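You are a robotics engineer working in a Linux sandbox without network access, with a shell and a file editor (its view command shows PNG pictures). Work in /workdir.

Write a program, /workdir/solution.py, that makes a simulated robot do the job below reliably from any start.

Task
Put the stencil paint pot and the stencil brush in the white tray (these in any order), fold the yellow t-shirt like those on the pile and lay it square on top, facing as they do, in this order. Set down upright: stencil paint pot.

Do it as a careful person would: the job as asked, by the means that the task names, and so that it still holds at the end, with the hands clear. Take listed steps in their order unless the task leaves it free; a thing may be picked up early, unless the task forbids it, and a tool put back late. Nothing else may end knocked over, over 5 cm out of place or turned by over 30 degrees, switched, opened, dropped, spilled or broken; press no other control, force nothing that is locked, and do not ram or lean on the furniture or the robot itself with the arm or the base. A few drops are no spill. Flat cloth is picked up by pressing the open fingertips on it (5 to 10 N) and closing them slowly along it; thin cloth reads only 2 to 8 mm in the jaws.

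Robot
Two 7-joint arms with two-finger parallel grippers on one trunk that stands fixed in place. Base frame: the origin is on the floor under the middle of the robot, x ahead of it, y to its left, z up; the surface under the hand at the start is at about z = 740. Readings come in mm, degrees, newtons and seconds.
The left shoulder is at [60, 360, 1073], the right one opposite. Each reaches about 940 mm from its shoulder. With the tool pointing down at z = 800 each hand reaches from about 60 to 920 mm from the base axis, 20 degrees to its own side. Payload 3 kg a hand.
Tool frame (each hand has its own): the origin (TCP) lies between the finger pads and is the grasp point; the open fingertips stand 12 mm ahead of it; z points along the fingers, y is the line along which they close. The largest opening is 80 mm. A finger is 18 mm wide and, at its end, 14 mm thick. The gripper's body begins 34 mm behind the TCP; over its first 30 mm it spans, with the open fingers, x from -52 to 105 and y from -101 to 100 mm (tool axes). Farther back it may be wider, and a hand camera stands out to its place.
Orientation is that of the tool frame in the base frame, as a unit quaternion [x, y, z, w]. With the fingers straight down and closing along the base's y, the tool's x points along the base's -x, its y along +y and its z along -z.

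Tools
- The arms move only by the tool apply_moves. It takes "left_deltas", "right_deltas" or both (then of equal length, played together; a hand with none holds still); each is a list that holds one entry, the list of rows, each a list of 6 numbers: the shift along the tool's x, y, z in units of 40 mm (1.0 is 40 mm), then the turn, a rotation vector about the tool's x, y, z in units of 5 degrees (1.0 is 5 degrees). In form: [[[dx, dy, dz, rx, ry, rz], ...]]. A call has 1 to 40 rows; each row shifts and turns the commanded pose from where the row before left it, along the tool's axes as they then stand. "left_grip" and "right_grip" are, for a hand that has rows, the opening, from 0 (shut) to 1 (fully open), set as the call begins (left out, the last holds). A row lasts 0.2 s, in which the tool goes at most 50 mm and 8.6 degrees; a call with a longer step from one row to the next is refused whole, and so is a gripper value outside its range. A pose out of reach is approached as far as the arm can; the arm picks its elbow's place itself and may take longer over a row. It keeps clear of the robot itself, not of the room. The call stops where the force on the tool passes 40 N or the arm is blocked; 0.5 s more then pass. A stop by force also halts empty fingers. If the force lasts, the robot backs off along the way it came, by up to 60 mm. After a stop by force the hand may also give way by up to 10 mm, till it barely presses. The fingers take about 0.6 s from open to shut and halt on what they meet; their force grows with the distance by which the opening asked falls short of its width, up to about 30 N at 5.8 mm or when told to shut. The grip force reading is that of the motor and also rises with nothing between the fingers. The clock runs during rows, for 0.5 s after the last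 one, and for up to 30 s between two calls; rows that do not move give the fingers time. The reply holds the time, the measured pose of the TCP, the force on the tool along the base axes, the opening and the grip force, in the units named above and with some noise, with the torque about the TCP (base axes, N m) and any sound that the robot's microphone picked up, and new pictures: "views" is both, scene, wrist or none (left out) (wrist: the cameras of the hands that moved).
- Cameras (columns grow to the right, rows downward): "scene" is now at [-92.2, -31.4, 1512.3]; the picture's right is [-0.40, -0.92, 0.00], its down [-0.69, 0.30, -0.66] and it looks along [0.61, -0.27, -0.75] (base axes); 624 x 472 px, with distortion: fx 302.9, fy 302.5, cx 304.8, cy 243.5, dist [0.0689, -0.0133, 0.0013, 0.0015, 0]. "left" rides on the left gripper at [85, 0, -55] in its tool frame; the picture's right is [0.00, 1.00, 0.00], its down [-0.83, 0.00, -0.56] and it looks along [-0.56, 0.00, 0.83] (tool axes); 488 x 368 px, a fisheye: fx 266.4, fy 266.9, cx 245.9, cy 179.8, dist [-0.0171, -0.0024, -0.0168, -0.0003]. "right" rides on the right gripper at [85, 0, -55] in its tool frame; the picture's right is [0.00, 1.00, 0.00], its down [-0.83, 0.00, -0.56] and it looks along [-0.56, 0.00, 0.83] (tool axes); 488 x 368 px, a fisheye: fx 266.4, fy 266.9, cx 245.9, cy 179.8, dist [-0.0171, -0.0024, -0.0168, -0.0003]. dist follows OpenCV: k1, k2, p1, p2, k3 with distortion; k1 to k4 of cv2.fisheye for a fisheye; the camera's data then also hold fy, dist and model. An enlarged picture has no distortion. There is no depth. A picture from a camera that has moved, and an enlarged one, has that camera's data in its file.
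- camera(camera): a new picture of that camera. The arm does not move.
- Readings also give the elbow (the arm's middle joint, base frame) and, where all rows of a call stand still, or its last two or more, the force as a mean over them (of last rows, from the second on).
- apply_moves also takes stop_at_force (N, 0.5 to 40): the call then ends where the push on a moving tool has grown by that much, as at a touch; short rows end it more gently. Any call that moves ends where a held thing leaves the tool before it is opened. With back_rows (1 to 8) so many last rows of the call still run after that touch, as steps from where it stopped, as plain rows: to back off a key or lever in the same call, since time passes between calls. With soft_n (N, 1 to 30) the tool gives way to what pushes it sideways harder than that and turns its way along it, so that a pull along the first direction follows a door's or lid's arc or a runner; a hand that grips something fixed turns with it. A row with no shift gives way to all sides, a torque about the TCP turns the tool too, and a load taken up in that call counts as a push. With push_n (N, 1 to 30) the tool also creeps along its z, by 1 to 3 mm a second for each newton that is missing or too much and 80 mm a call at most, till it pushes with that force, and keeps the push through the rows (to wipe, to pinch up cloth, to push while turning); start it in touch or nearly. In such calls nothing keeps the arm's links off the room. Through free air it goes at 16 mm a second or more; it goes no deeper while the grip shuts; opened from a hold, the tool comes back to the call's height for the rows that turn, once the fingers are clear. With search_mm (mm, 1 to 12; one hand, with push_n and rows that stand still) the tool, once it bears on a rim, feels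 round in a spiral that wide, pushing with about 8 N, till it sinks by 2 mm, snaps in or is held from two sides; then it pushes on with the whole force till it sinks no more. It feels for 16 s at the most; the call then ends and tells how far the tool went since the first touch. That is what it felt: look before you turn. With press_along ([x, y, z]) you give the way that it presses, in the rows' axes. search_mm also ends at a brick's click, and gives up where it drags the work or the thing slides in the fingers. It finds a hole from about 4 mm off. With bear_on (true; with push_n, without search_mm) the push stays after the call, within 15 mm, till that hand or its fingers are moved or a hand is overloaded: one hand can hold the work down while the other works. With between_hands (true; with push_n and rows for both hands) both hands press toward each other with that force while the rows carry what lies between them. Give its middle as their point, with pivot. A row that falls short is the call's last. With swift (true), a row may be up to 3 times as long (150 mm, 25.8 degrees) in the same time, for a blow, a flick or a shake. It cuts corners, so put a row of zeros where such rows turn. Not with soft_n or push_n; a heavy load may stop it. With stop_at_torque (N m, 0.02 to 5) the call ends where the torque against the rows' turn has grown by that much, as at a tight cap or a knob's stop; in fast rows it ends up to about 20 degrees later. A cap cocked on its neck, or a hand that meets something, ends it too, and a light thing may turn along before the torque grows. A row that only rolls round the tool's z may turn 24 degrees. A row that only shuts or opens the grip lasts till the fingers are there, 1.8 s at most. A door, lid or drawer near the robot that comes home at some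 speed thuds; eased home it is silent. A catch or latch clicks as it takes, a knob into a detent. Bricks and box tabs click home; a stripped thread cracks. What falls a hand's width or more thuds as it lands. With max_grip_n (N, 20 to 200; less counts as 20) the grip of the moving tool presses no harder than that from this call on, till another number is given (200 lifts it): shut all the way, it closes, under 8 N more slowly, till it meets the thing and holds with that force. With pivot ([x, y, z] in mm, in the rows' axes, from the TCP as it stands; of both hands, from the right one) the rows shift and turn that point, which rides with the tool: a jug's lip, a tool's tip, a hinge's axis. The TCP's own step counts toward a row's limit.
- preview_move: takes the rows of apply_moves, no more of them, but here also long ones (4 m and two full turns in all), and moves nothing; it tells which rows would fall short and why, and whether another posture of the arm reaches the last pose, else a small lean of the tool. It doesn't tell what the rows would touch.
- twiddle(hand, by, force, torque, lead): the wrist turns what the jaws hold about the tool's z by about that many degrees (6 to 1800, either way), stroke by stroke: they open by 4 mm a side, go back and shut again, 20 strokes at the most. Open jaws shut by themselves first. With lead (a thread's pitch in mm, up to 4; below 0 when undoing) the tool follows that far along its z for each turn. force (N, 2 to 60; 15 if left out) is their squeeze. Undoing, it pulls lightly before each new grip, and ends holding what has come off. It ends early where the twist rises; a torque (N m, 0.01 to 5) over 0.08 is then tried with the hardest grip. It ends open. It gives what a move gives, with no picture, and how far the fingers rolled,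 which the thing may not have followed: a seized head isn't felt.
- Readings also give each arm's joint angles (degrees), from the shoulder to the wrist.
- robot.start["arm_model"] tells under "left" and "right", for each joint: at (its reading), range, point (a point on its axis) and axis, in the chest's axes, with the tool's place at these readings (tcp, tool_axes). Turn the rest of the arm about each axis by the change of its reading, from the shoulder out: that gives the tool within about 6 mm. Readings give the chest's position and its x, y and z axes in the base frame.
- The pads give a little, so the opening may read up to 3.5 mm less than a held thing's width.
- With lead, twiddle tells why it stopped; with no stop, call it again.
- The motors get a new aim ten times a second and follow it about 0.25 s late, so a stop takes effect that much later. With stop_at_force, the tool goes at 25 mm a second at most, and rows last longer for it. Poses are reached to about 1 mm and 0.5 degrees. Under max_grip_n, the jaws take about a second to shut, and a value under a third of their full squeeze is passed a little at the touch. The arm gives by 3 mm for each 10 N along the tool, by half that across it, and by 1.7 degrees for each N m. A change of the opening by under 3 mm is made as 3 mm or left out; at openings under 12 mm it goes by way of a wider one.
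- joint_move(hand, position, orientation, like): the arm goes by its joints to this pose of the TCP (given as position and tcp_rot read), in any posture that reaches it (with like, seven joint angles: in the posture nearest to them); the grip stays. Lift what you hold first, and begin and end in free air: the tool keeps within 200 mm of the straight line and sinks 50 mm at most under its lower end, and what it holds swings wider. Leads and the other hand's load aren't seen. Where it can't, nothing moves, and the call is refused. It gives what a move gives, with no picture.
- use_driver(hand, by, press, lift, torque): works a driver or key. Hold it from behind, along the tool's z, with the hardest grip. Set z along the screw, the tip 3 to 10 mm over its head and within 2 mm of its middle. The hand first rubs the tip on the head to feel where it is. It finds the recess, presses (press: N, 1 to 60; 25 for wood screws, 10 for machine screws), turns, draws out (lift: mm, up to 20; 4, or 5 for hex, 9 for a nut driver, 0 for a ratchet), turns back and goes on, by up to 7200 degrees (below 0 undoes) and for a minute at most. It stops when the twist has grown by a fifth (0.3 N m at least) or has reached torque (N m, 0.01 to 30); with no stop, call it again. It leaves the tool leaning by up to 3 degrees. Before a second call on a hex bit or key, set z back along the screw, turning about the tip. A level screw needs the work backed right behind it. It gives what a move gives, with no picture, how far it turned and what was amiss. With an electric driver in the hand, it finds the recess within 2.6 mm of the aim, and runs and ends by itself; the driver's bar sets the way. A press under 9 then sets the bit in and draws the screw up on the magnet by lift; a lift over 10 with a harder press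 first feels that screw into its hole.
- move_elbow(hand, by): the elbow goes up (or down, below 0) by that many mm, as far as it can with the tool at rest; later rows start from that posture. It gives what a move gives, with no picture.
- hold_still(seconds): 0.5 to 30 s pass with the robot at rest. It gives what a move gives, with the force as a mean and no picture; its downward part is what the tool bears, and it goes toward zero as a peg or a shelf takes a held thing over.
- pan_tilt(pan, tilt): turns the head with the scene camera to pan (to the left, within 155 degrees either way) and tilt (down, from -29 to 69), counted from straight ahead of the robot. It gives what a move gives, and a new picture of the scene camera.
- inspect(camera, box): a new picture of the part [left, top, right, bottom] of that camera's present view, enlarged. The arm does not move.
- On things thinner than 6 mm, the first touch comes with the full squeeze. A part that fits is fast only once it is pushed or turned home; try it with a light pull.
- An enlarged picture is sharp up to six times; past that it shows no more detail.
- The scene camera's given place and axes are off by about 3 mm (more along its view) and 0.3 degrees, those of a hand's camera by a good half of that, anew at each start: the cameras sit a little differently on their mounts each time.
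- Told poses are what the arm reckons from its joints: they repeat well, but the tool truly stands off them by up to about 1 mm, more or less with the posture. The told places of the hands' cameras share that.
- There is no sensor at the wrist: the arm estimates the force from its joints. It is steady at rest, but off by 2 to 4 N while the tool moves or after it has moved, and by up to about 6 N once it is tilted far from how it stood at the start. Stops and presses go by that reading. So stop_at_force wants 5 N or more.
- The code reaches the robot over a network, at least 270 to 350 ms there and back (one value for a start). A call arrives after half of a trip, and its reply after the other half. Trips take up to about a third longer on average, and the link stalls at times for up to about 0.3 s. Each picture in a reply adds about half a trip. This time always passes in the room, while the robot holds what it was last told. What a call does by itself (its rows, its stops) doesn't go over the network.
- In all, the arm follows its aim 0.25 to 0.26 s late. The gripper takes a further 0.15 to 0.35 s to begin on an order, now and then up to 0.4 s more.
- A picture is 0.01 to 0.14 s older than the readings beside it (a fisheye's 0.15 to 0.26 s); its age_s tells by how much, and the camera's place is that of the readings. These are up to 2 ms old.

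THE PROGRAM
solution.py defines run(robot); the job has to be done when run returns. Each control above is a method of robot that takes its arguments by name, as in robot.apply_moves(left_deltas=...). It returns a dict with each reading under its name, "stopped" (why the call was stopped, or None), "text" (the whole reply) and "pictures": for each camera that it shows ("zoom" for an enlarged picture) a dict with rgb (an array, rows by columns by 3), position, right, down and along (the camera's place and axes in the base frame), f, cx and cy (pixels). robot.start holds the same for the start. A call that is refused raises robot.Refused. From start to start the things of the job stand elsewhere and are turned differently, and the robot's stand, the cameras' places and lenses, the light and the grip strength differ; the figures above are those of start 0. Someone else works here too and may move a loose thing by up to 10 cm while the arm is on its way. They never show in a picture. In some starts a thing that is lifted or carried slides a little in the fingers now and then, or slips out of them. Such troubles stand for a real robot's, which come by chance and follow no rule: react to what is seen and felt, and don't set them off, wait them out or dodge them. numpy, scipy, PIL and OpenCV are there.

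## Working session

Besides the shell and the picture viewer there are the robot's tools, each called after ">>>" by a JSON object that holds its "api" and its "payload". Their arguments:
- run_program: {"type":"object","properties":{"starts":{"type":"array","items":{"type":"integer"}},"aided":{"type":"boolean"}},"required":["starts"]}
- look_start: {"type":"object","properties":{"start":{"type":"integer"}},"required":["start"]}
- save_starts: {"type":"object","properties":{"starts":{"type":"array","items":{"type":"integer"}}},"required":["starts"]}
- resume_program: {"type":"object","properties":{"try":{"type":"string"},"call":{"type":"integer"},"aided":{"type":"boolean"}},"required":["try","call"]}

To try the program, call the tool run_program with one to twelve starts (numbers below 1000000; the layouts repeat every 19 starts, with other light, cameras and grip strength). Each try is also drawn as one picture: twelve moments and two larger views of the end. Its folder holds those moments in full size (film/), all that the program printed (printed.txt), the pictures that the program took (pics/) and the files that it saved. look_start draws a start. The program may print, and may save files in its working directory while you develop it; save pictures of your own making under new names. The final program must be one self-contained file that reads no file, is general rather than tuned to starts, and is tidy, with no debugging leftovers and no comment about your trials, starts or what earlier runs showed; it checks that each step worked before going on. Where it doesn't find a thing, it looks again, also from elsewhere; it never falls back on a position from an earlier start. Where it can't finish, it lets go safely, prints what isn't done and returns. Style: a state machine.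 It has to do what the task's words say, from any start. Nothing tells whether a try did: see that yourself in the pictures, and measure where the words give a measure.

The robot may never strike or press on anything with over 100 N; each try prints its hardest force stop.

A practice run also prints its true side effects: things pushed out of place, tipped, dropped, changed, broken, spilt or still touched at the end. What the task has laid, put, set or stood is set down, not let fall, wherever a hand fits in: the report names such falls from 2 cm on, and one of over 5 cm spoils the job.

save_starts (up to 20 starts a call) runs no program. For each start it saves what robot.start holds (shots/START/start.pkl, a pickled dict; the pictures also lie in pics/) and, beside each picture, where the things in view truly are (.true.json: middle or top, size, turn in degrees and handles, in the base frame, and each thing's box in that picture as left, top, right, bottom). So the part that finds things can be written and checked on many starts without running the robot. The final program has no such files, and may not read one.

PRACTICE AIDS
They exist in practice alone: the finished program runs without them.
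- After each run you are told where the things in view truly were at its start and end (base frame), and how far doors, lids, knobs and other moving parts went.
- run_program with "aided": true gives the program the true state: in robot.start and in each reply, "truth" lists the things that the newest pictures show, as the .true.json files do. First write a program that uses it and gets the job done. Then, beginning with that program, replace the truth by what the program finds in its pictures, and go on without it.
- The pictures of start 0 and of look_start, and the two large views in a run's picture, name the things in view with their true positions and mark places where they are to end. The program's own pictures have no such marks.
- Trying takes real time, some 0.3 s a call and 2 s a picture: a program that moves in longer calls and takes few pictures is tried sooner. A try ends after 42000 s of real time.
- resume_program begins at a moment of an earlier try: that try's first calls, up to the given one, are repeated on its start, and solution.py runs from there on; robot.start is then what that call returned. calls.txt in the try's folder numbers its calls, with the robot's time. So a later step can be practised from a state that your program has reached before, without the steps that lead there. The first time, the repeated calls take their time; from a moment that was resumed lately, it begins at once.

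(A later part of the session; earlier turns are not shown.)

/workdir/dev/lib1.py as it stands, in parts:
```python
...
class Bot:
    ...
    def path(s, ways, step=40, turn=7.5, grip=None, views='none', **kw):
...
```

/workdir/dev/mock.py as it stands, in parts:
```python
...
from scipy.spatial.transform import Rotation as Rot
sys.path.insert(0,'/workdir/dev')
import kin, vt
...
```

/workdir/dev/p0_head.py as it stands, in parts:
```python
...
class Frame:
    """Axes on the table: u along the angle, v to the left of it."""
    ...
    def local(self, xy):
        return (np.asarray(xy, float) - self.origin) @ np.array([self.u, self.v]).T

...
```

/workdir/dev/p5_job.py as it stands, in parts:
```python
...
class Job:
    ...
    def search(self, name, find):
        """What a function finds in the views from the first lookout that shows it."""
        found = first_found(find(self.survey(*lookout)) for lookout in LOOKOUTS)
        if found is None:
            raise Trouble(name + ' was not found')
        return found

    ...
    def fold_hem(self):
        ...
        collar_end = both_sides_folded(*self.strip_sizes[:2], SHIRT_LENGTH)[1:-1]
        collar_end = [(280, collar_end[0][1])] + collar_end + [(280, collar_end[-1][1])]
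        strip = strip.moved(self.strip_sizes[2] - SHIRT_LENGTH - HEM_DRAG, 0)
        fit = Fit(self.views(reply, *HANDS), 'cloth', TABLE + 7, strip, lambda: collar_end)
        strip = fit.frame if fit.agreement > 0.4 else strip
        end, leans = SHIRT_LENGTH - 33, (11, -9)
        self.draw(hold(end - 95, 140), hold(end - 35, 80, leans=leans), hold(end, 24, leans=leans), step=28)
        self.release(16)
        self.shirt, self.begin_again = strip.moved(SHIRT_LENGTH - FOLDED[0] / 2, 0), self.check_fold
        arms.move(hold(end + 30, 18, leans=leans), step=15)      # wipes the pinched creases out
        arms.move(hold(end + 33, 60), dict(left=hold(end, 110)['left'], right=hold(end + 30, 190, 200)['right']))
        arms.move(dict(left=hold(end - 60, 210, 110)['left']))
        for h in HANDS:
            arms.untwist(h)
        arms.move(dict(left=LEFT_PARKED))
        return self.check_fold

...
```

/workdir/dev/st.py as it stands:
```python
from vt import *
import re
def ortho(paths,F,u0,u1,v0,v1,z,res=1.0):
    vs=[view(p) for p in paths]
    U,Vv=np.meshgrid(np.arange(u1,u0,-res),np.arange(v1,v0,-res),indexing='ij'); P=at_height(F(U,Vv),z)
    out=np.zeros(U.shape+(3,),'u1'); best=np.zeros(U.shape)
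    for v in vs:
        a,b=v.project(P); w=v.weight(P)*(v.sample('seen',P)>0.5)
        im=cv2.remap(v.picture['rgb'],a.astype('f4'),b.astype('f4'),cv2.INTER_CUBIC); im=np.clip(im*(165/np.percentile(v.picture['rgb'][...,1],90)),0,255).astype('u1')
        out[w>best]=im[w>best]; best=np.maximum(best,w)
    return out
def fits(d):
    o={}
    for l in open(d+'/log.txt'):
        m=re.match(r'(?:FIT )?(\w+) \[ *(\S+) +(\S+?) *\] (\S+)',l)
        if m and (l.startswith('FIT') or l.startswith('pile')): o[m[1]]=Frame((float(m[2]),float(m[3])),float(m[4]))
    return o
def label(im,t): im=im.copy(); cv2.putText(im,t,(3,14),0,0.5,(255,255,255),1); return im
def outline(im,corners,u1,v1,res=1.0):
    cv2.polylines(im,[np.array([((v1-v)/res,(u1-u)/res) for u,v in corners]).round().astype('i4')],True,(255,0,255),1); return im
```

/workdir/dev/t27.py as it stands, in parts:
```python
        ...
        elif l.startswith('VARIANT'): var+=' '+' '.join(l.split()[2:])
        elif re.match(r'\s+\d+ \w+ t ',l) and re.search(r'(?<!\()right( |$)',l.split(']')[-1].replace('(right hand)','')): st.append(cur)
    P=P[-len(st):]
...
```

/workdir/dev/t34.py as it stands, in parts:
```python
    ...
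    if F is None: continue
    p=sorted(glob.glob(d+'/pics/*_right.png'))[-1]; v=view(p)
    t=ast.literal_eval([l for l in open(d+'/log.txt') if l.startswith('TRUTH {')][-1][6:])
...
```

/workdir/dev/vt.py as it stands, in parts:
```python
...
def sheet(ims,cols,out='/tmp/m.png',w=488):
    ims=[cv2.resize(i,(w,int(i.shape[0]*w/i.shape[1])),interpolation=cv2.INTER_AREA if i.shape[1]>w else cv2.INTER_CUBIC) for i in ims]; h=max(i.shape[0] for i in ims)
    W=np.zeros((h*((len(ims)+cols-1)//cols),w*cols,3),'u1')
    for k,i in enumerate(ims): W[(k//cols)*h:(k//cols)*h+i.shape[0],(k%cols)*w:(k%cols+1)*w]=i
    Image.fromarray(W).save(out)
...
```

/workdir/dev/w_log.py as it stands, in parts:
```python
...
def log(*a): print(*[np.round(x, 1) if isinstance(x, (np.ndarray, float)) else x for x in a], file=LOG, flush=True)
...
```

View /tmp/m.png

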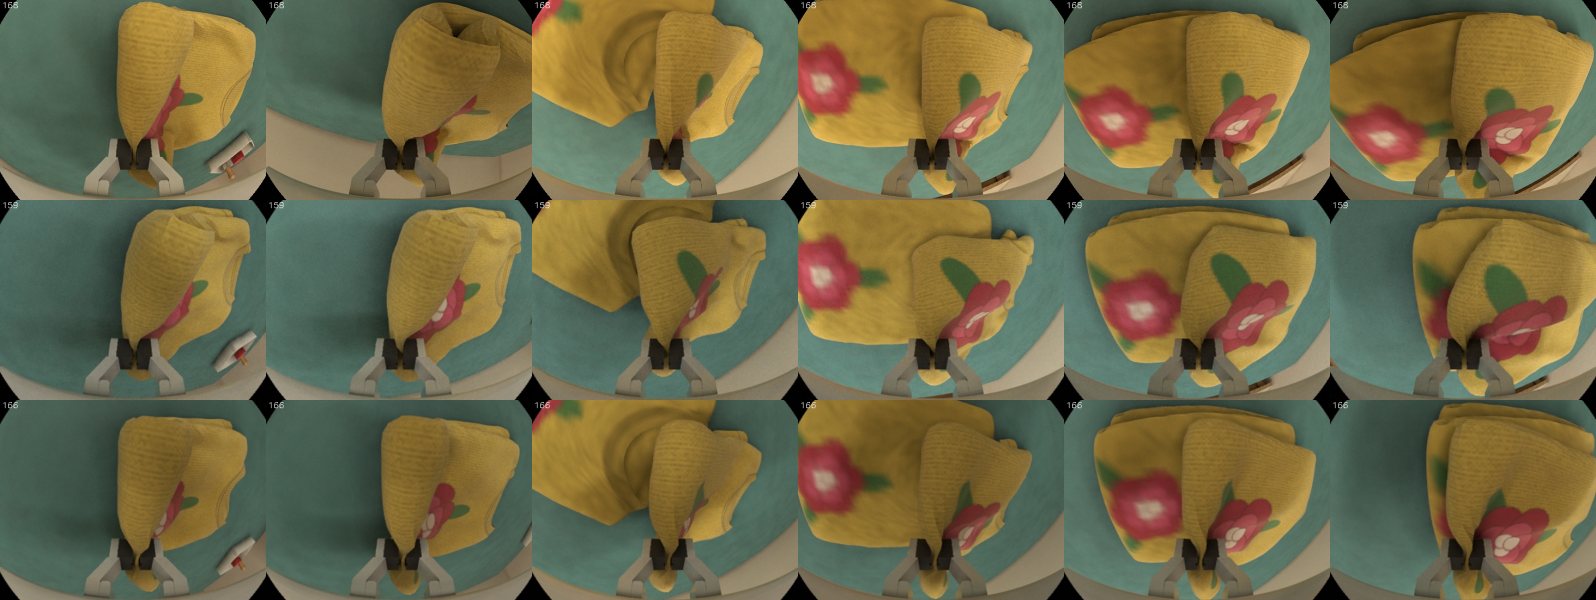

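```bash
cd /workdir/dev; cat > t36.py <<'E'
from st import *
import ast,sys
for run in sys.argv[1:]:
  for d in sorted(glob.glob(f'/workdir/runs/{run}_*')):
    Ls=open(d+'/log.txt').read().split('\n')
    def at(tag):
        i=[k for k,l in enumerate(Ls) if l.startswith(tag)][0]; t=ast.literal_eval([l for l in Ls[i:] if l.startswith('TRUTH {')][0][6:]); return t
    F=fits(d); i=[k for k,l in enumerate(Ls) if l.startswith('FIT package')][0]; n=[float(x) for x in re.findall(r'-?\d+\.?\d*',Ls[i])]; S=Frame(n[:2],n[2])
    A=[Ls[k-1] for k,l in enumerate(Ls) if l.startswith('FIT A')][0]; B=[Ls[k-1] for k,l in enumerate(Ls) if l.startswith('FIT B')][-1]
    tb,tp=at('FIT B'),at('FIT package')
    print(d[-3:],'A',A.split('[')[2].split(']')[0],'| B',B.split('[')[2].split(']')[0],'| strip neck in A %.0f, in B %.0f'%(F['A'].local(tb['neck'][:2])[1],F['B'].local(tb['neck'][:2])[1]),'corners in A',F['A'].local(np.array(tb['corners'])[:,:2]).round().astype(int).tolist(),'| pack neck %.0f'%S.local(tp['neck'][:2])[1])
E
python3 t36.py 021 027; python3 - <<'E'
import sys; sys.path.insert(0,'/workdir/dev')
from st import *
ims=[]
for k in range(157,169):
    d=f'/workdir/runs/027_start{k}'; F=fits(d); P=sorted(glob.glob(d+'/pics/*_right.png')); L=open(d+'/log.txt').read().split('\n')
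    st=[]; cur=None
    for l in L:
        if l.startswith('STATE'): cur=l.split()[1]
        elif re.match(r'\s+\d+ \w+ t ',l) and re.search(r'(?<!\()right( |$)',l.split(']')[-1].replace('(right hand)','')): st.append(cur)
    P=P[-len(st):]; pk=[p for p,s in zip(P,st) if s=='check_fold'][0]
    ims.append(label(ortho([pk],F['package'],-130,130,-125,125,756,res=1.0),str(k)))
sheet(ims,6,w=250)
E
```

```text
133 A 92.5 76.2 | B 186.7 185.3 439.4 | strip neck in A 26, in B -3 corners in A [[2, -66], [430, -44], [441, 77], [1, 109]] | pack neck 6
134 A 92.8 76.5 | B 187.3 183.1 440.1 | strip neck in A 24, in B -3 corners in A [[6, -74], [431, -46], [427, 86], [-2, 103]] | pack neck 3
135 A 94.  77.7 | B 180.9 180.3 439.8 | strip neck in A 28, in B 2 corners in A [[0, -67], [420, -49], [437, 76], [-1, 103]] | pack neck 2
136 A 82.4 91.3 | B 184.5 169.1 440.3 | strip neck in A 19, in B 6 corners in A [[6, -64], [417, -65], [431, 89], [3, 115]] | pack neck -2
137 A 84.  91.1 | B 178.6 175.1 441.9 | strip neck in A 15, in B 2 corners in A [[1, -59], [427, -57], [427, 94], [1, 111]] | pack neck 0
138 A 92.5 90.7 | B 188.8 176.8 444.9 | strip neck in A 17, in B 5 corners in A [[5, -72], [432, -55], [430, 95], [6, 108]] | pack neck 8
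139 A 94.3 80.7 | B 194.9 182.2 441.  | strip neck in A 27, in B 0 corners in A [[7, -75], [431, -44], [442, 77], [0, 105]] | pack neck 2
140 A 87.4 83.3 | B 190.6 180.9 439.6 | strip neck in A 23, in B -1 corners in A [[2, -67], [430, -48], [428, 98], [3, 114]] | pack neck -5
141 A 88.4 87.  | B 192.5 181.6 444.4 | strip neck in A 23, in B 1 corners in A [[6, -70], [428, -55], [427, 93], [3, 111]] | pack neck 3
142 A 88.8 85.5 | B 190.9 177.4 445.8 | strip neck in A 21, in B -2 corners in A [[5, -69], [426, -57], [431, 102], [3, 113]] | pack neck -1
143 A 89.3 89.7 | B 190.  180.2 442.8 | strip neck in A 15, in B -0 corners in A [[1, -70], [414, -68], [427, 95], [0, 117]] | pack neck -0
144 A 87.  87.3 | B 185.  175.9 434.8 | strip neck in A 18, in B -0 corners in A [[-3, -62], [416, -57], [424, 97], [2, 112]] | pack neck 2
157 A 95.9 78.9 | B 187.4 182.3 440.1 | strip neck in A 23, in B 3 corners in A [[1, -73], [418, -64], [413, 96], [-4, 102]] | pack neck 8
158 A 89.4 96.9 | B 183.6 170.  440.6 | strip neck in A 23, in B 9 corners in A [[4, -74], [420, -64], [430, 94], [2, 105]] | pack neck 18
159 A 94.5 79.9 | B 185.8 180.7 440.2 | strip neck in A 25, in B 2 corners in A [[6, -68], [420, -62], [443, 75], [1, 107]] | pack neck 2
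160 A 89.1 96.8 | B 182.1 172.2 440.7 | strip neck in A 19, in B 9 corners in A [[-1, -68], [415, -69], [429, 89], [1, 111]] | pack neck 11
161 A 84.1 93.9 | B 183.3 174.2 439.  | strip neck in A 18, in B 8 corners in A [[0, -64], [415, -66], [425, 94], [7, 119]] | pack neck 10
162 A 93.3 84.2 | B 187.7 189.2 442.  | strip neck in A 16, in B -2 corners in A [[1, -71], [418, -68], [421, 91], [1, 111]] | pack neck -0
163 A 85.2 96.5 | B 186.5 172.  443.5 | strip neck in A 17, in B 9 corners in A [[2, -69], [419, -69], [431, 87], [3, 113]] | pack neck 12
164 A 96.2 78.2 | B 186.1 185.5 445.7 | strip neck in A 22, in B -2 corners in A [[3, -69], [426, -57], [409, 106], [2, 110]] | pack neck 2
165 A 92.  98.8 | B 180.  178.4 447.1 | strip neck in A 14, in B 6 corners in A [[-2, -68], [422, -68], [427, 90], [-1, 101]] | pack neck 14
166 A 88.4 98.7 | B 176.3 175.3 440.5 | strip neck in A 20, in B 14 corners in A [[3, -66], [415, -74], [446, 71], [1, 101]] | pack neck 12
167 A 93.7 87.3 | B 184.5 185.9 439.  | strip neck in A 25, in B 3 corners in A [[10, -73], [422, -62], [439, 77], [0, 98]] | pack neck 6
168 A 92.8 98.3 | B 186.5 180.4 440.5 | strip neck in A 12, in B 6 corners in A [[3, -73], [417, -76], [428, 92], [0, 105]] | pack neck 10
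```

View /tmp/m.png

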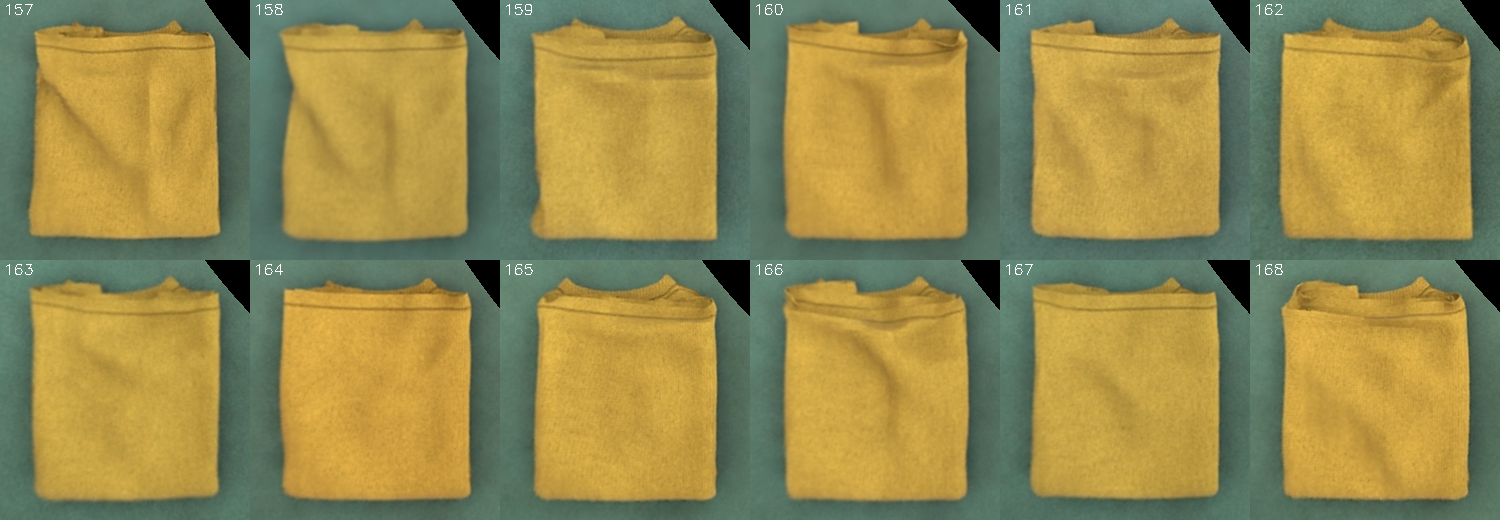

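```bash
cd /workdir/dev; ls; wc -l p*.py; cat build.sh; cat mk.sh
```

```text
build.sh
e1.py
e10.py
e2.py
e3.py
e4.py
e5.py
e6.py
e7.py
e8.py
e9.py
h_items.py
h_tip.py
h_tip2.py
kin.py
lay.py
lg.sh
lib0.py
lib1.py
mk.sh
mock.py
mont.py
old
oview.py
p0_head.py
p1_arms.py
p2_see.py
p3_find.py
p4_fold.py
p5_job.py
plan0.py
reach.py
rep.py
st.py
sum.sh
t1.py
t10.py
t11.py
t12.py
t13.py
t14.py
t15.py
t16.py
t17.py
t18.py
t19.py
t2.py
t20.py
t21.py
t22.py
t23.py
t24.py
t25.py
t26.py
t27.py
t28.py
t29.py
t3.py
t30.py
t31.py
t32.py
t33.py
t34.py
t35.py
t36.py
t4.py
t5.py
t6.py
t7.py
t8.py
t9.py
tow0.py
vis0.py
vt.py
w_log.py
x1.py
x2.py
x_air.py
  129 p0_head.py
  144 p1_arms.py
  153 p2_see.py
  231 p3_find.py
  192 p4_fold.py
  535 p5_job.py
   28 plan0.py
 1412 total
#!/bin/bash
cd /workdir/dev; cat p0_head.py p1_arms.py p2_see.py p3_find.py p4_fold.py p5_job.py "$@" > ../solution.py
#!/bin/bash
# mock on the given starts, two at a time
cd /workdir; printf '%s\n' "$@" | xargs -P2 -I{} sh -c 'OMP_NUM_THREADS=1 OPENBLAS_NUM_THREADS=1 python3 dev/mock.py {} > /tmp/mock_{}.txt 2>&1'
for k in "$@"; do cut -c1-170 /tmp/mock_$k.txt | awk '/^MOCK/{n++; if(n<3)print; next}{print $0 (n?" mock lines " n:""); n=0}'; done
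```

```bash
cd /workdir/dev; cat p0_head.py p1_arms.py
```

```text
"""Put the paint pot and the brush in the tray, fold the t-shirt and lay it on the pile.

The shirt is lifted along one fold line and laid down on its face, which folds that side in.
The other side and then the hem are folded over it. The right hand takes the folded shirt by its
lower edge, turns it over and draws it onto the pile from the far side, so that the collar ends there.
Lengths are in mm, angles in degrees, forces in N; places are in the base frame.
"""
import copy

import cv2
import numpy as np
from scipy import ndimage, optimize
from scipy.spatial.transform import Rotation

TABLE = 740.0
OPEN = 80.0
HANDS = ('left', 'right')

# The flat shirt: u runs from the hem to the collar, v to the left. One half, from the hem round.
SHIRT_HALF = [(0, 166), (260, 167), (250, 205), (340, 259), (400, 160), (435, 72), (448, 54), (433, 0)]
SHIRT_LENGTH = 448.0
FOLDED = (229.0, 189.0)          # length and width of the shirts on the pile
PILE_TOP = TABLE + 42
TRAY = (150.0, 130.0)
TRAY_RIM = TABLE + 40
TRAY_FLOOR = TABLE + 4


class Trouble(Exception):
    """The job cannot go on."""


class Setback(Exception):
    """A step went wrong; the hands let go, and it is begun again with a fresh look."""


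# ---------------------------------------------------------------- geometry

def vec(*values):
    return np.array(values, float)


def heading(angle):
    return vec(np.cos(np.radians(angle)), np.sin(np.radians(angle)))


def bearing(v):
    return float(np.degrees(np.arctan2(v[1], v[0])))


def unit(v):
    return v / max(length(v), 1e-9)


def wrap(angle, period=360):
    return (angle + period / 2) % period - period / 2


def length(v):
    return np.linalg.norm(v, axis=-1)


def at_height(xy, z):
    xy = np.asarray(xy, float)
    return np.concatenate([xy, np.full(xy.shape[:-1] + (1,), z)], -1)


class Frame:
    """Axes on the table: u along the angle, v to the left of it."""

    def __init__(self, origin, angle):
        self.origin, self.angle = np.array(origin, float), float(angle)
        self.u, self.v = heading(angle), heading(angle + 90)

    def __call__(self, u, v):
        return self.origin + np.multiply.outer(u, self.u) + np.multiply.outer(v, self.v)

    def place(self, uv):
        return self(*np.moveaxis(np.asarray(uv, float), -1, 0))

    def local(self, xy):
        return (np.asarray(xy, float) - self.origin) @ np.array([self.u, self.v]).T

    def moved(self, u, v, turn=0.0):
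        return Frame(self(u, v), self.angle + turn)

    def toward(self, other, share):
        return Frame(self.origin + share * (other.origin - self.origin),
                     self.angle + share * wrap(other.angle - self.angle))

    def near(self, other, distance, turn, period=360):
        return length(other.origin - self.origin) < distance and abs(wrap(other.angle - self.angle, period)) < turn


def mirrored(half):
    return [(u, -v) for u, v in reversed(half)]


def rectangle(size):
    a, b = size[0] / 2, size[1] / 2
    return [(-a, b), (a, b), (a, -b), (-a, -b)]


def rounded(size, cut=7):
    a, b = size[0] / 2, size[1] / 2
    half = [(-a, b - cut), (cut - a, b), (a - cut, b), (a, b - cut)]
    return half + mirrored(half)


def along_outline(corners, counts=None, spacing=10.0):
    """Points on a clockwise outline, their outward normals, and how many lie on each side."""
    starts = np.asarray(corners, float)
    sides = np.roll(starts, -1, 0) - starts
    if counts is None:
        counts = np.maximum(1, length(sides) // spacing).astype(int)
    side = np.repeat(np.arange(len(starts)), counts)
    share = np.concatenate([(np.arange(n) + 0.5) / n for n in counts])
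    normals = sides[:, ::-1] * (-1, 1) / np.maximum(length(sides), 1e-6)[:, None]
    return starts[side] + share[:, None] * sides[side], normals[side], counts


def box_distance(frame, size, xy):
    """How far points lie outside a rectangle (below 0: inside it)."""
    beyond = np.abs(frame.local(xy)) - np.asarray(size) / 2
    return length(np.maximum(beyond, 0)) + np.minimum(beyond.max(-1), 0)


SHIRT = SHIRT_HALF + mirrored(SHIRT_HALF[:-1])


# ---------------------------------------------------------------- arms

FINGERS_DOWN = np.diag([-1.0, 1.0, -1.0])
UPPER_ARM, FOREARM, HAND_LENGTH, WRIST_OFFSET = 326.6, 392.7, 207.0, 88.0
LONGEST_STRETCH, LEAST_WRIST_BEND = 704.0, 5.0


def pose(xy, z, yaw=0.0, lean=(0.0, 0.0)):
    """A hand's pose: the TCP, the yaw, and how far the fingers point away from straight down.

    The fingers close across the yaw's direction, and the hand's camera looks along it.
    """
    return vec(xy[0], xy[1], z, yaw, lean[0], lean[1])


def raised(p, dz):
    return p + vec(0, 0, dz, 0, 0, 0)


def lean_matrix(lean):
    return Rotation.from_rotvec(np.radians([lean[1], -lean[0], 0])).as_matrix()


def tool_axes(p):
    return lean_matrix(p[4:]) @ Rotation.from_euler('z', p[3], degrees=True).as_matrix() @ FINGERS_DOWN


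def row_between(a, b):
    axes = tool_axes(a)
    turn = Rotation.from_matrix(axes.T @ tool_axes(b)).as_rotvec()
    return np.r_[axes.T @ (b[:3] - a[:3]) / 40, np.degrees(turn) / 5]


class Arms:
    """Moves the hands through poses and keeps the newest readings."""

    def __init__(self, robot):
        self.robot = robot
        self.state = dict(robot.start)
        chest = np.array(self.state['chest position'])
        self.shoulder = {h: chest + self.state['arm_model'][h]['point'][0] for h in HANDS}
        self.pressed_in = {h: np.zeros(3) for h in HANDS}

    def call(self, name, **arguments):
        reply = getattr(self.robot, name)(**arguments)
        self.state.update(reply)
        return reply

    def gap(self, hand):
        return self.state[hand + '_finger_gap']

    def radius(self, hand, xy):
        return length(np.asarray(xy) - self.shoulder[hand][:2])

    def outward(self, hand, xy):
        return unit(xy - self.shoulder[hand][:2])

    def pose(self, hand):
        position = np.array(self.state[hand + '_position'], float)
        axes = Rotation.from_quat(self.state[hand + '_tcp_rot']).as_matrix()
        fingers = axes[:, 2]
        sideways = max(length(fingers[:2]), 1e-9)
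        lean = fingers[:2] / sideways * np.degrees(np.arctan2(sideways, -fingers[2]))
        yaw = bearing((lean_matrix(lean).T @ axes @ FINGERS_DOWN)[:, 0])
        middle = self.easiest_yaw(hand, position[:2])
        return np.r_[position, middle + wrap(yaw - middle), lean]

    def easiest_yaw(self, hand, xy):
        """The yaw in the middle of the last joint's range."""
        return bearing(self.outward(hand, xy)) + (45 if hand == 'right' else -45)

    def within_reach(self, hand, p):
        """The pose, leant just enough that the arm is not stretched nor its wrist straight."""
        outward = self.outward(hand, p[:2])
        extra = np.arange(-40, 60, 0.25)
        lean = np.radians(p[4:] @ outward + extra)
        r = self.radius(hand, p[:2]) - HAND_LENGTH * np.sin(lean) - WRIST_OFFSET * np.cos(lean)
        z = p[2] - self.shoulder[hand][2] + HAND_LENGTH * np.cos(lean) - WRIST_OFFSET * np.sin(lean)
        stretch = np.hypot(r, z)
        cosine = (FOREARM ** 2 + stretch ** 2 - UPPER_ARM ** 2) / (2 * FOREARM * stretch)
        bend = np.degrees(np.arctan2(z, r) - np.arccos(np.clip(cosine, -1, 1)) - lean) + 78
        fault = np.maximum(stretch - LONGEST_STRETCH, 0) + np.maximum(LEAST_WRIST_BEND - bend, 0)
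        return p + np.r_[0, 0, 0, 0, outward * extra[np.argmin(10 * fault + np.abs(extra))]]

    def steps(self, start, end, step):
        """Poses, one for each row, that take the hands straight from one waypoint to the next."""
        count = max(1, *(int(np.ceil(length(end[h][:3] - start[h][:3]) / step)) for h in end))
        while True:
            steps = [{h: self.within_reach(h, start[h] + share * (end[h] - start[h])) for h in end}
                     for share in np.arange(1, count + 1) / count]
            turn = max(5 * length(row_between(a[h], b[h])[3:]) for a, b in zip([start] + steps, steps) for h in end)
            if turn <= 8.0 or count > 200:
                return steps
            count = max(count + 1, int(count * min(turn / 8.0, 1.5)))

    def move(self, *waypoints, step=45.0, grip=None, views='none', **options):
        """Go through waypoints, each a dict of poses by hand. The grip is the opening in mm."""
        hands = list(waypoints[0])
        path = [{h: self.pose(h) + np.r_[self.pressed_in[h], 0, 0, 0] for h in hands}]
        for waypoint in waypoints:
            path += self.steps(path[-1], {h: self.within_reach(h, waypoint[h]) for h in hands}, step)
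        if views != 'none':     # pictures are older than the readings, so the hands come to rest first
            path += path[-1:] * 2
        goal = path[-1]
        while True:
            rows = {h: [row_between(a[h], b[h]).tolist() for a, b in zip(path, path[1:41])] for h in hands}
            path = path[40:]
            reply = self.play(rows, grip, views='none' if len(path) > 1 else views, **options)
            if reply['stopped'] or len(path) <= 1:
                break
        if not reply['stopped'] and max(length(self.pose(h)[:3] - goal[h][:3]) for h in hands) > 25:
            raise Setback('a hand fell short of its pose')
        return reply

    def stay(self, hands, rows=1, grip=None, **options):
        return self.play({h: [[0.0] * 6] * rows for h in hands}, grip, **options)

    def play(self, rows, grip, **options):
        for h in rows:
            options[h + '_deltas'] = [rows[h]]
            if grip is not None:
                options[h + '_grip'] = grip / OPEN
        reply = self.call('apply_moves', **options)
        for h in rows:      # the arm gives 0.3 mm for each newton that it pushes with
            self.pressed_in[h] = tool_axes(self.pose(h))[:, 2] * 0.3 * options.get('push_n', 0)
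        if reply['stopped'] and 'left the tool' not in reply['stopped'] and 'stop_at_force' not in options:
            raise Setback('the arm was ' + reply['stopped'])
        return reply

    def untwist(self, hand):
        """In free air, bring an elbow that has wandered to the side back over the hand's way out."""
        joints = self.state[hand + '_joint angles']
        if abs(joints[2]) < 25:
            return
        p = self.pose(hand)
        side = 1 if hand == 'right' else -1
        way = bearing(self.outward(hand, p[:2]))
        like = [side * way, joints[1], 0.0, joints[3], 0.0, joints[5], side * float(way - p[3])]
        try:
            self.call('joint_move', hand=hand, position=p[:3].tolist(),
                      orientation=list(self.state[hand + '_tcp_rot']), like=like)
        except self.robot.Refused:
            pass
```

```bash
cd /workdir/dev; cat p4_fold.py
```

```text
# ---------------------------------------------------------------- planning for the tray

CARRY_HEIGHT = 51.0              # of an item's foot over the table: clear of the tray's rim


def tray_walls(tray):
    return np.array([[x, y, 4.0, TRAY_RIM] for x, y in along_outline(tray.place(rectangle(np.subtract(TRAY, 8))))[0]])


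def room_for(part, size, bottom, xy, obstacles):
    """How far a box, placed at each xy, stays from the obstacles that reach up to its bottom."""
    obstacles = obstacles[obstacles[:, 3] > bottom - 2]
    distances = box_distance(part, size, obstacles[:, :2] - np.asarray(xy)[..., None, :]) - obstacles[:, 2]
    return distances.min(-1, initial=99.0)


def hand_room(xy, z, yaw, opening, obstacles):
    """How far the jaws and the body of a hand that points down stay from the obstacles."""
    hand = Frame((0, 0), yaw)
    return np.minimum(room_for(hand, (18, opening + 30), z - 12, xy, obstacles),
                      room_for(hand.moved(-26, 0), (157, 202), z + 34, xy, obstacles))


def plan_grip(arms, found, obstacles, liked_yaw):
    """The pose and the opening to take an item with, and the room that leaves."""
    item, frame, width = found.item, found.frame, 2 * found.item.radius
    easiest = arms.easiest_yaw('left', frame.origin)
    if found.upright:           # for want of room by its very top
        grips = [(pose(frame.origin, z, yaw), dislike + 0.01 * abs(yaw - liked_yaw))
                 for z, dislike in ((found.hold, 0), (found.top + 2, 9)) for yaw in easiest + np.arange(-135, 136, 15)]
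    else:                       # with the camera at its top if it has to be stood up; for want of room off its middle
        yaw = easiest + wrap(frame.angle + 180 - easiest, 360 if item.must_stand else 180)
        grips = [(pose(frame(u, 0), found.hold, yaw), 0.4 * abs(u)) for u in (0, 8, -8, 15, -15)]
    plans = []
    for grip, dislike in grips:
        for spare in (34, 22, 12):
            room = hand_room(grip[:2], grip[2], grip[3], width + spare, obstacles)
            plans.append((min(room, 8) + 0.1 * spare - dislike, grip, width + spare, room))
    return max(plans, key=lambda plan: plan[0])[1:]


def plan_spot(arms, held, tray, others):
    """Where in the tray to set an item, and the hand's yaw: with room to let go, and for the other item."""
    spots = tray(*np.meshgrid(np.arange(-48, 49, 4), np.arange(-36, 37, 4))).reshape(-1, 2)
    obstacles = np.r_[tray_walls(tray), others]
    z = held.hold - held.floor + TRAY_FLOOR
    easiest = arms.easiest_yaw('left', tray.origin)
    side = heading(80 if held.item is BRUSH else -100)      # the tall brush goes to the side away from the shirt
    liking = 0.1 * (spots - tray.origin) @ side - 0.3 * np.maximum(arms.radius('left', spots) - 785, 0)
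    plans = []
    for yaw in easiest + np.arange(-135, 136, 15):
        body = room_for(Frame((0, 0), yaw), (2 * held.extent[-1], 0), TRAY_FLOOR, spots, obstacles) - held.item.radius
        room = np.minimum(body, hand_room(spots, z, yaw, 2 * held.item.radius + 12, obstacles))
        merit = np.minimum(room, 12) + liking - 0.01 * abs(yaw - easiest)
        plans.append((merit.max(), spots[merit.argmax()], yaw))
    return max(plans, key=lambda plan: plan[0])[1:]


def plan_way(arms, start, spot, radius, obstacles):
    """A point to carry an item by, so that it passes clear of what stands taller than it is carried."""
    points = np.r_[[(start + spot) / 2], spot + 110 * heading(np.arange(0, 360, 15)).T]
    shares = np.linspace(0, 1, 25)[:, None, None]
    path = np.r_[start + shares * (points - start), points + shares * (spot - points)]
    room = room_for(Frame((0, 0), 0), (0, 0), TABLE + CARRY_HEIGHT - 15, path, obstacles) - radius
    detour = length(points - start) + length(spot - points) + 5 * np.maximum(arms.radius('left', points) - 800, 0)
    return points[np.argmax(np.minimum(room, 30).sum(0) - 0.05 * detour + 10 * np.minimum(room.min(0), 10))]


# ---------------------------------------------------------------- planning the folds

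CLOTH_Z = TABLE + 16             # TCP height with the fingertips just over flat cloth
LIFT_LINE = 99.0                 # the first fold runs this far from the shirt's middle line
HEM_HOLD, SHOULDER_HOLD = 18.0, 403.0
LAID_LINE = -62.0                # where the hands end, across the shirt, when it lies on its face
SIDE_HOLDS = {'left': (16.0, 156.0), 'right': (318.0, 230.0)}
HEM_SPREAD = 70.0                # the hands hold the hem this far to each side
HEM_DRAG = 118.0                 # lifting the hem draws the shirt this far toward the hands
NEAREST, FARTHEST = 410.0, 782.0  # from its shoulder, a hand with the fingers straight down


def reach_margin(arms, hand, xy):
    r = arms.radius(hand, xy)
    return np.minimum(r - NEAREST, FARTHEST - r)


def plan_slide(arms, shirt, pile, tray, table_edge):
    """Where to press on the shirt and how far to draw it, so that both hands reach their holds."""
    edge = along_outline(shirt.place(SHIRT), spacing=20)[0]
    holds = {'left': shirt(HEM_HOLD, LIFT_LINE), 'right': shirt(SHOULDER_HOLD, LIFT_LINE)}
    if min(reach_margin(arms, h, holds[h]) for h in HANDS) > -5:
        return None
    plans = []
    for slant in range(-20, 31, 5):
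        way = -heading(shirt.angle - slant)
        press = shirt(25, 215 * np.tan(np.radians(slant)))      # in line with the shirt's middle
        for distance in range(20, 300, 10):
            swept = edge + np.linspace(20, distance, 8)[:, None, None] * way
            room = min(box_distance(pile, FOLDED, swept).min(), box_distance(tray, TRAY, swept).min(),
                       swept[..., 0].min() - table_edge + 25)
            reach = min(reach_margin(arms, h, holds[h] + distance * way) for h in HANDS)
            merit = 2 * min(reach, 10) + min(room, 25) - 0.1 * distance - 0.2 * abs(slant)
            plans.append((merit, press, distance * way))
    return max(plans, key=lambda plan: plan[0])[1:]


def plan_lay(arms, pile, tray, obstacles, table_edge):
    """The frame to lay the shirt in, from which every later hold is in reach and clear."""
    holds = [('left', HEM_HOLD, LAID_LINE), ('right', SHOULDER_HOLD, LAID_LINE),
             ('left', *SIDE_HOLDS['left']), ('right', *SIDE_HOLDS['right']), ('right', 325, -30),
             ('left', 10, HEM_SPREAD), ('right', 10, -HEM_SPREAD), ('right', 225 - HEM_DRAG, 0),
             ('left', 410 - HEM_DRAG, HEM_SPREAD), ('right', 410 - HEM_DRAG, -HEM_SPREAD)]
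    cloth = along_outline(one_side_folded(95, 95), spacing=30)[0]
    origins = np.stack(np.meshgrid(np.arange(250, 620, 10), np.arange(-250, 320, 10)), -1).reshape(-1, 2)
    plans = []
    for angle in range(-90, -25, 5):
        axes = Frame((0, 0), angle)
        edge = origins[:, None] + axes.place(cloth)
        margins = [reach_margin(arms, h, origins + axes(u, v)) for h, u, v in holds]
        margins += [box_distance(pile, FOLDED, edge).min(1) - 30, box_distance(tray, TRAY, edge).min(1) - 25,
                    edge[..., 0].min(1) - table_edge - 20]
        margins += [hand_room(origins + axes(*hold), CLOTH_Z, angle + turn, 52, obstacles) - 15
                    for hold, turn in ((SIDE_HOLDS['left'], 0), (SIDE_HOLDS['right'], 180), ((10, HEM_SPREAD), -90))]
        merit = np.minimum(np.min(margins, 0), 20) - 0.1 * abs(angle + 55)
        plans.append((merit.max(), Frame(origins[merit.argmax()], angle)))
    return max(plans, key=lambda plan: plan[0])[1]


# ---------------------------------------------------------------- planning the way onto the pile

EDGE_INSET = 12.0                # the hand holds the folded shirt this far inside its lower edge
ROLL = 215.0                     # turned over, that edge has come this far beyond the collar
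TOW_LEAD = 130.0                 # the hand runs this far ahead of where the drawn shirt bears
TOW_REACH = 878.0
TOW_END = -96.0                  # where the hand lets go, from the middle of the pile
TOW_STEP = 20.0
LAST_BEND, LAST_RUN = 120.0, 100.0


def way_back(end, legs):
    """The hand's frames, a step apart, back from the end over legs that are each a distance and a turn.

    The shirt trails the hand like a cart: the legs are its way, and the hand swings wider.
    """
    counts = [int(round(distance / TOW_STEP)) for distance, _ in legs]
    turns = np.repeat([turn / max(n, 1) for (_, turn), n in zip(legs, counts)], counts)
    frames, cart = [end], end.moved(-TOW_LEAD, 0)
    for turn in ndimage.gaussian_filter1d(turns, 1.2):
        cart = cart.moved(0, 0, turn / 2).moved(-TOW_STEP, 0, turn / 2)
        frames.append(cart.moved(TOW_LEAD, 0))
    return frames


def plan_tow(arms, shirt, along, pile, obstacles, table_edge):
    """The frame from which to turn the folded shirt over, and the hand's frames from there to the pile.

    The way passes beyond the pile and bends round onto it, with as long a straight run as the arm reaches.
    """
    def beyond_reach(frames):
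        return np.maximum(arms.radius('right', [frame.origin for frame in frames]) - TOW_REACH, 0)

    end, bend = pile.moved(TOW_END, 0, -180), 75
    for run in np.arange(LAST_RUN, 30, -TOW_STEP):
        last_legs = [(run, 0), (np.radians(bend) * LAST_BEND, bend)]
        short = beyond_reach(way_back(end, last_legs + [(100, 10)])).max()
        if short == 0:
            break
    plans = []
    for distance in range(340, 721, 60):
        for turn in range(0, int(np.degrees(distance / 270)), 6):
            for straight in (0, 120):
                way = way_back(end, last_legs + [(straight, 0), (distance - straight, turn)])[::-1]
                start = way[0].moved(-ROLL - along / 2, 0)
                hold = start(EDGE_INSET - along / 2, 0)
                swept = np.r_[along_outline(start.moved(130, 0).place(rectangle((along + 260, 190))), spacing=30)[0],
                              [frame(0, 100) for frame in way]]
                margin = min(0, room_for(Frame((0, 0), 0), (0, 0), TABLE, swept, obstacles).min() - 25,
                             hand_room(hold, CLOTH_Z - 14, start.angle + 90, 45, obstacles) - 15,
                             swept[:, 0].min() - table_edge, reach_margin(arms, 'right', vec(hold, start.origin)).min(),
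                             short - beyond_reach(way).max())
                effort = 0.03 * length(start.origin - shirt.origin) + 0.1 * abs(start.angle - shirt.angle)
                stretch = 0.1 * max(0, arms.radius('right', way[0].origin) - 770)
                plans.append((3 * margin - effort - stretch - 0.3 * turn ** 2 / (distance - straight), start, way))
    _, start, way = max(plans, key=lambda plan: plan[0])
    places = [frame.origin - far * arms.outward('right', frame.origin) for frame, far in zip(way, beyond_reach(way))]
    cart, angles = way[0](-TOW_LEAD, 0), []
    for place in places:
        angles.append(start.angle + wrap(bearing(place - cart) - start.angle + 90) - 90)
        cart = place - TOW_LEAD * heading(angles[-1])
    angles += (end.angle - angles[-1]) * np.clip(1 - np.arange(len(way))[::-1] / 8, 0, 1)
    return start, [Frame(place, angle) for place, angle in zip(places, angles)]
```

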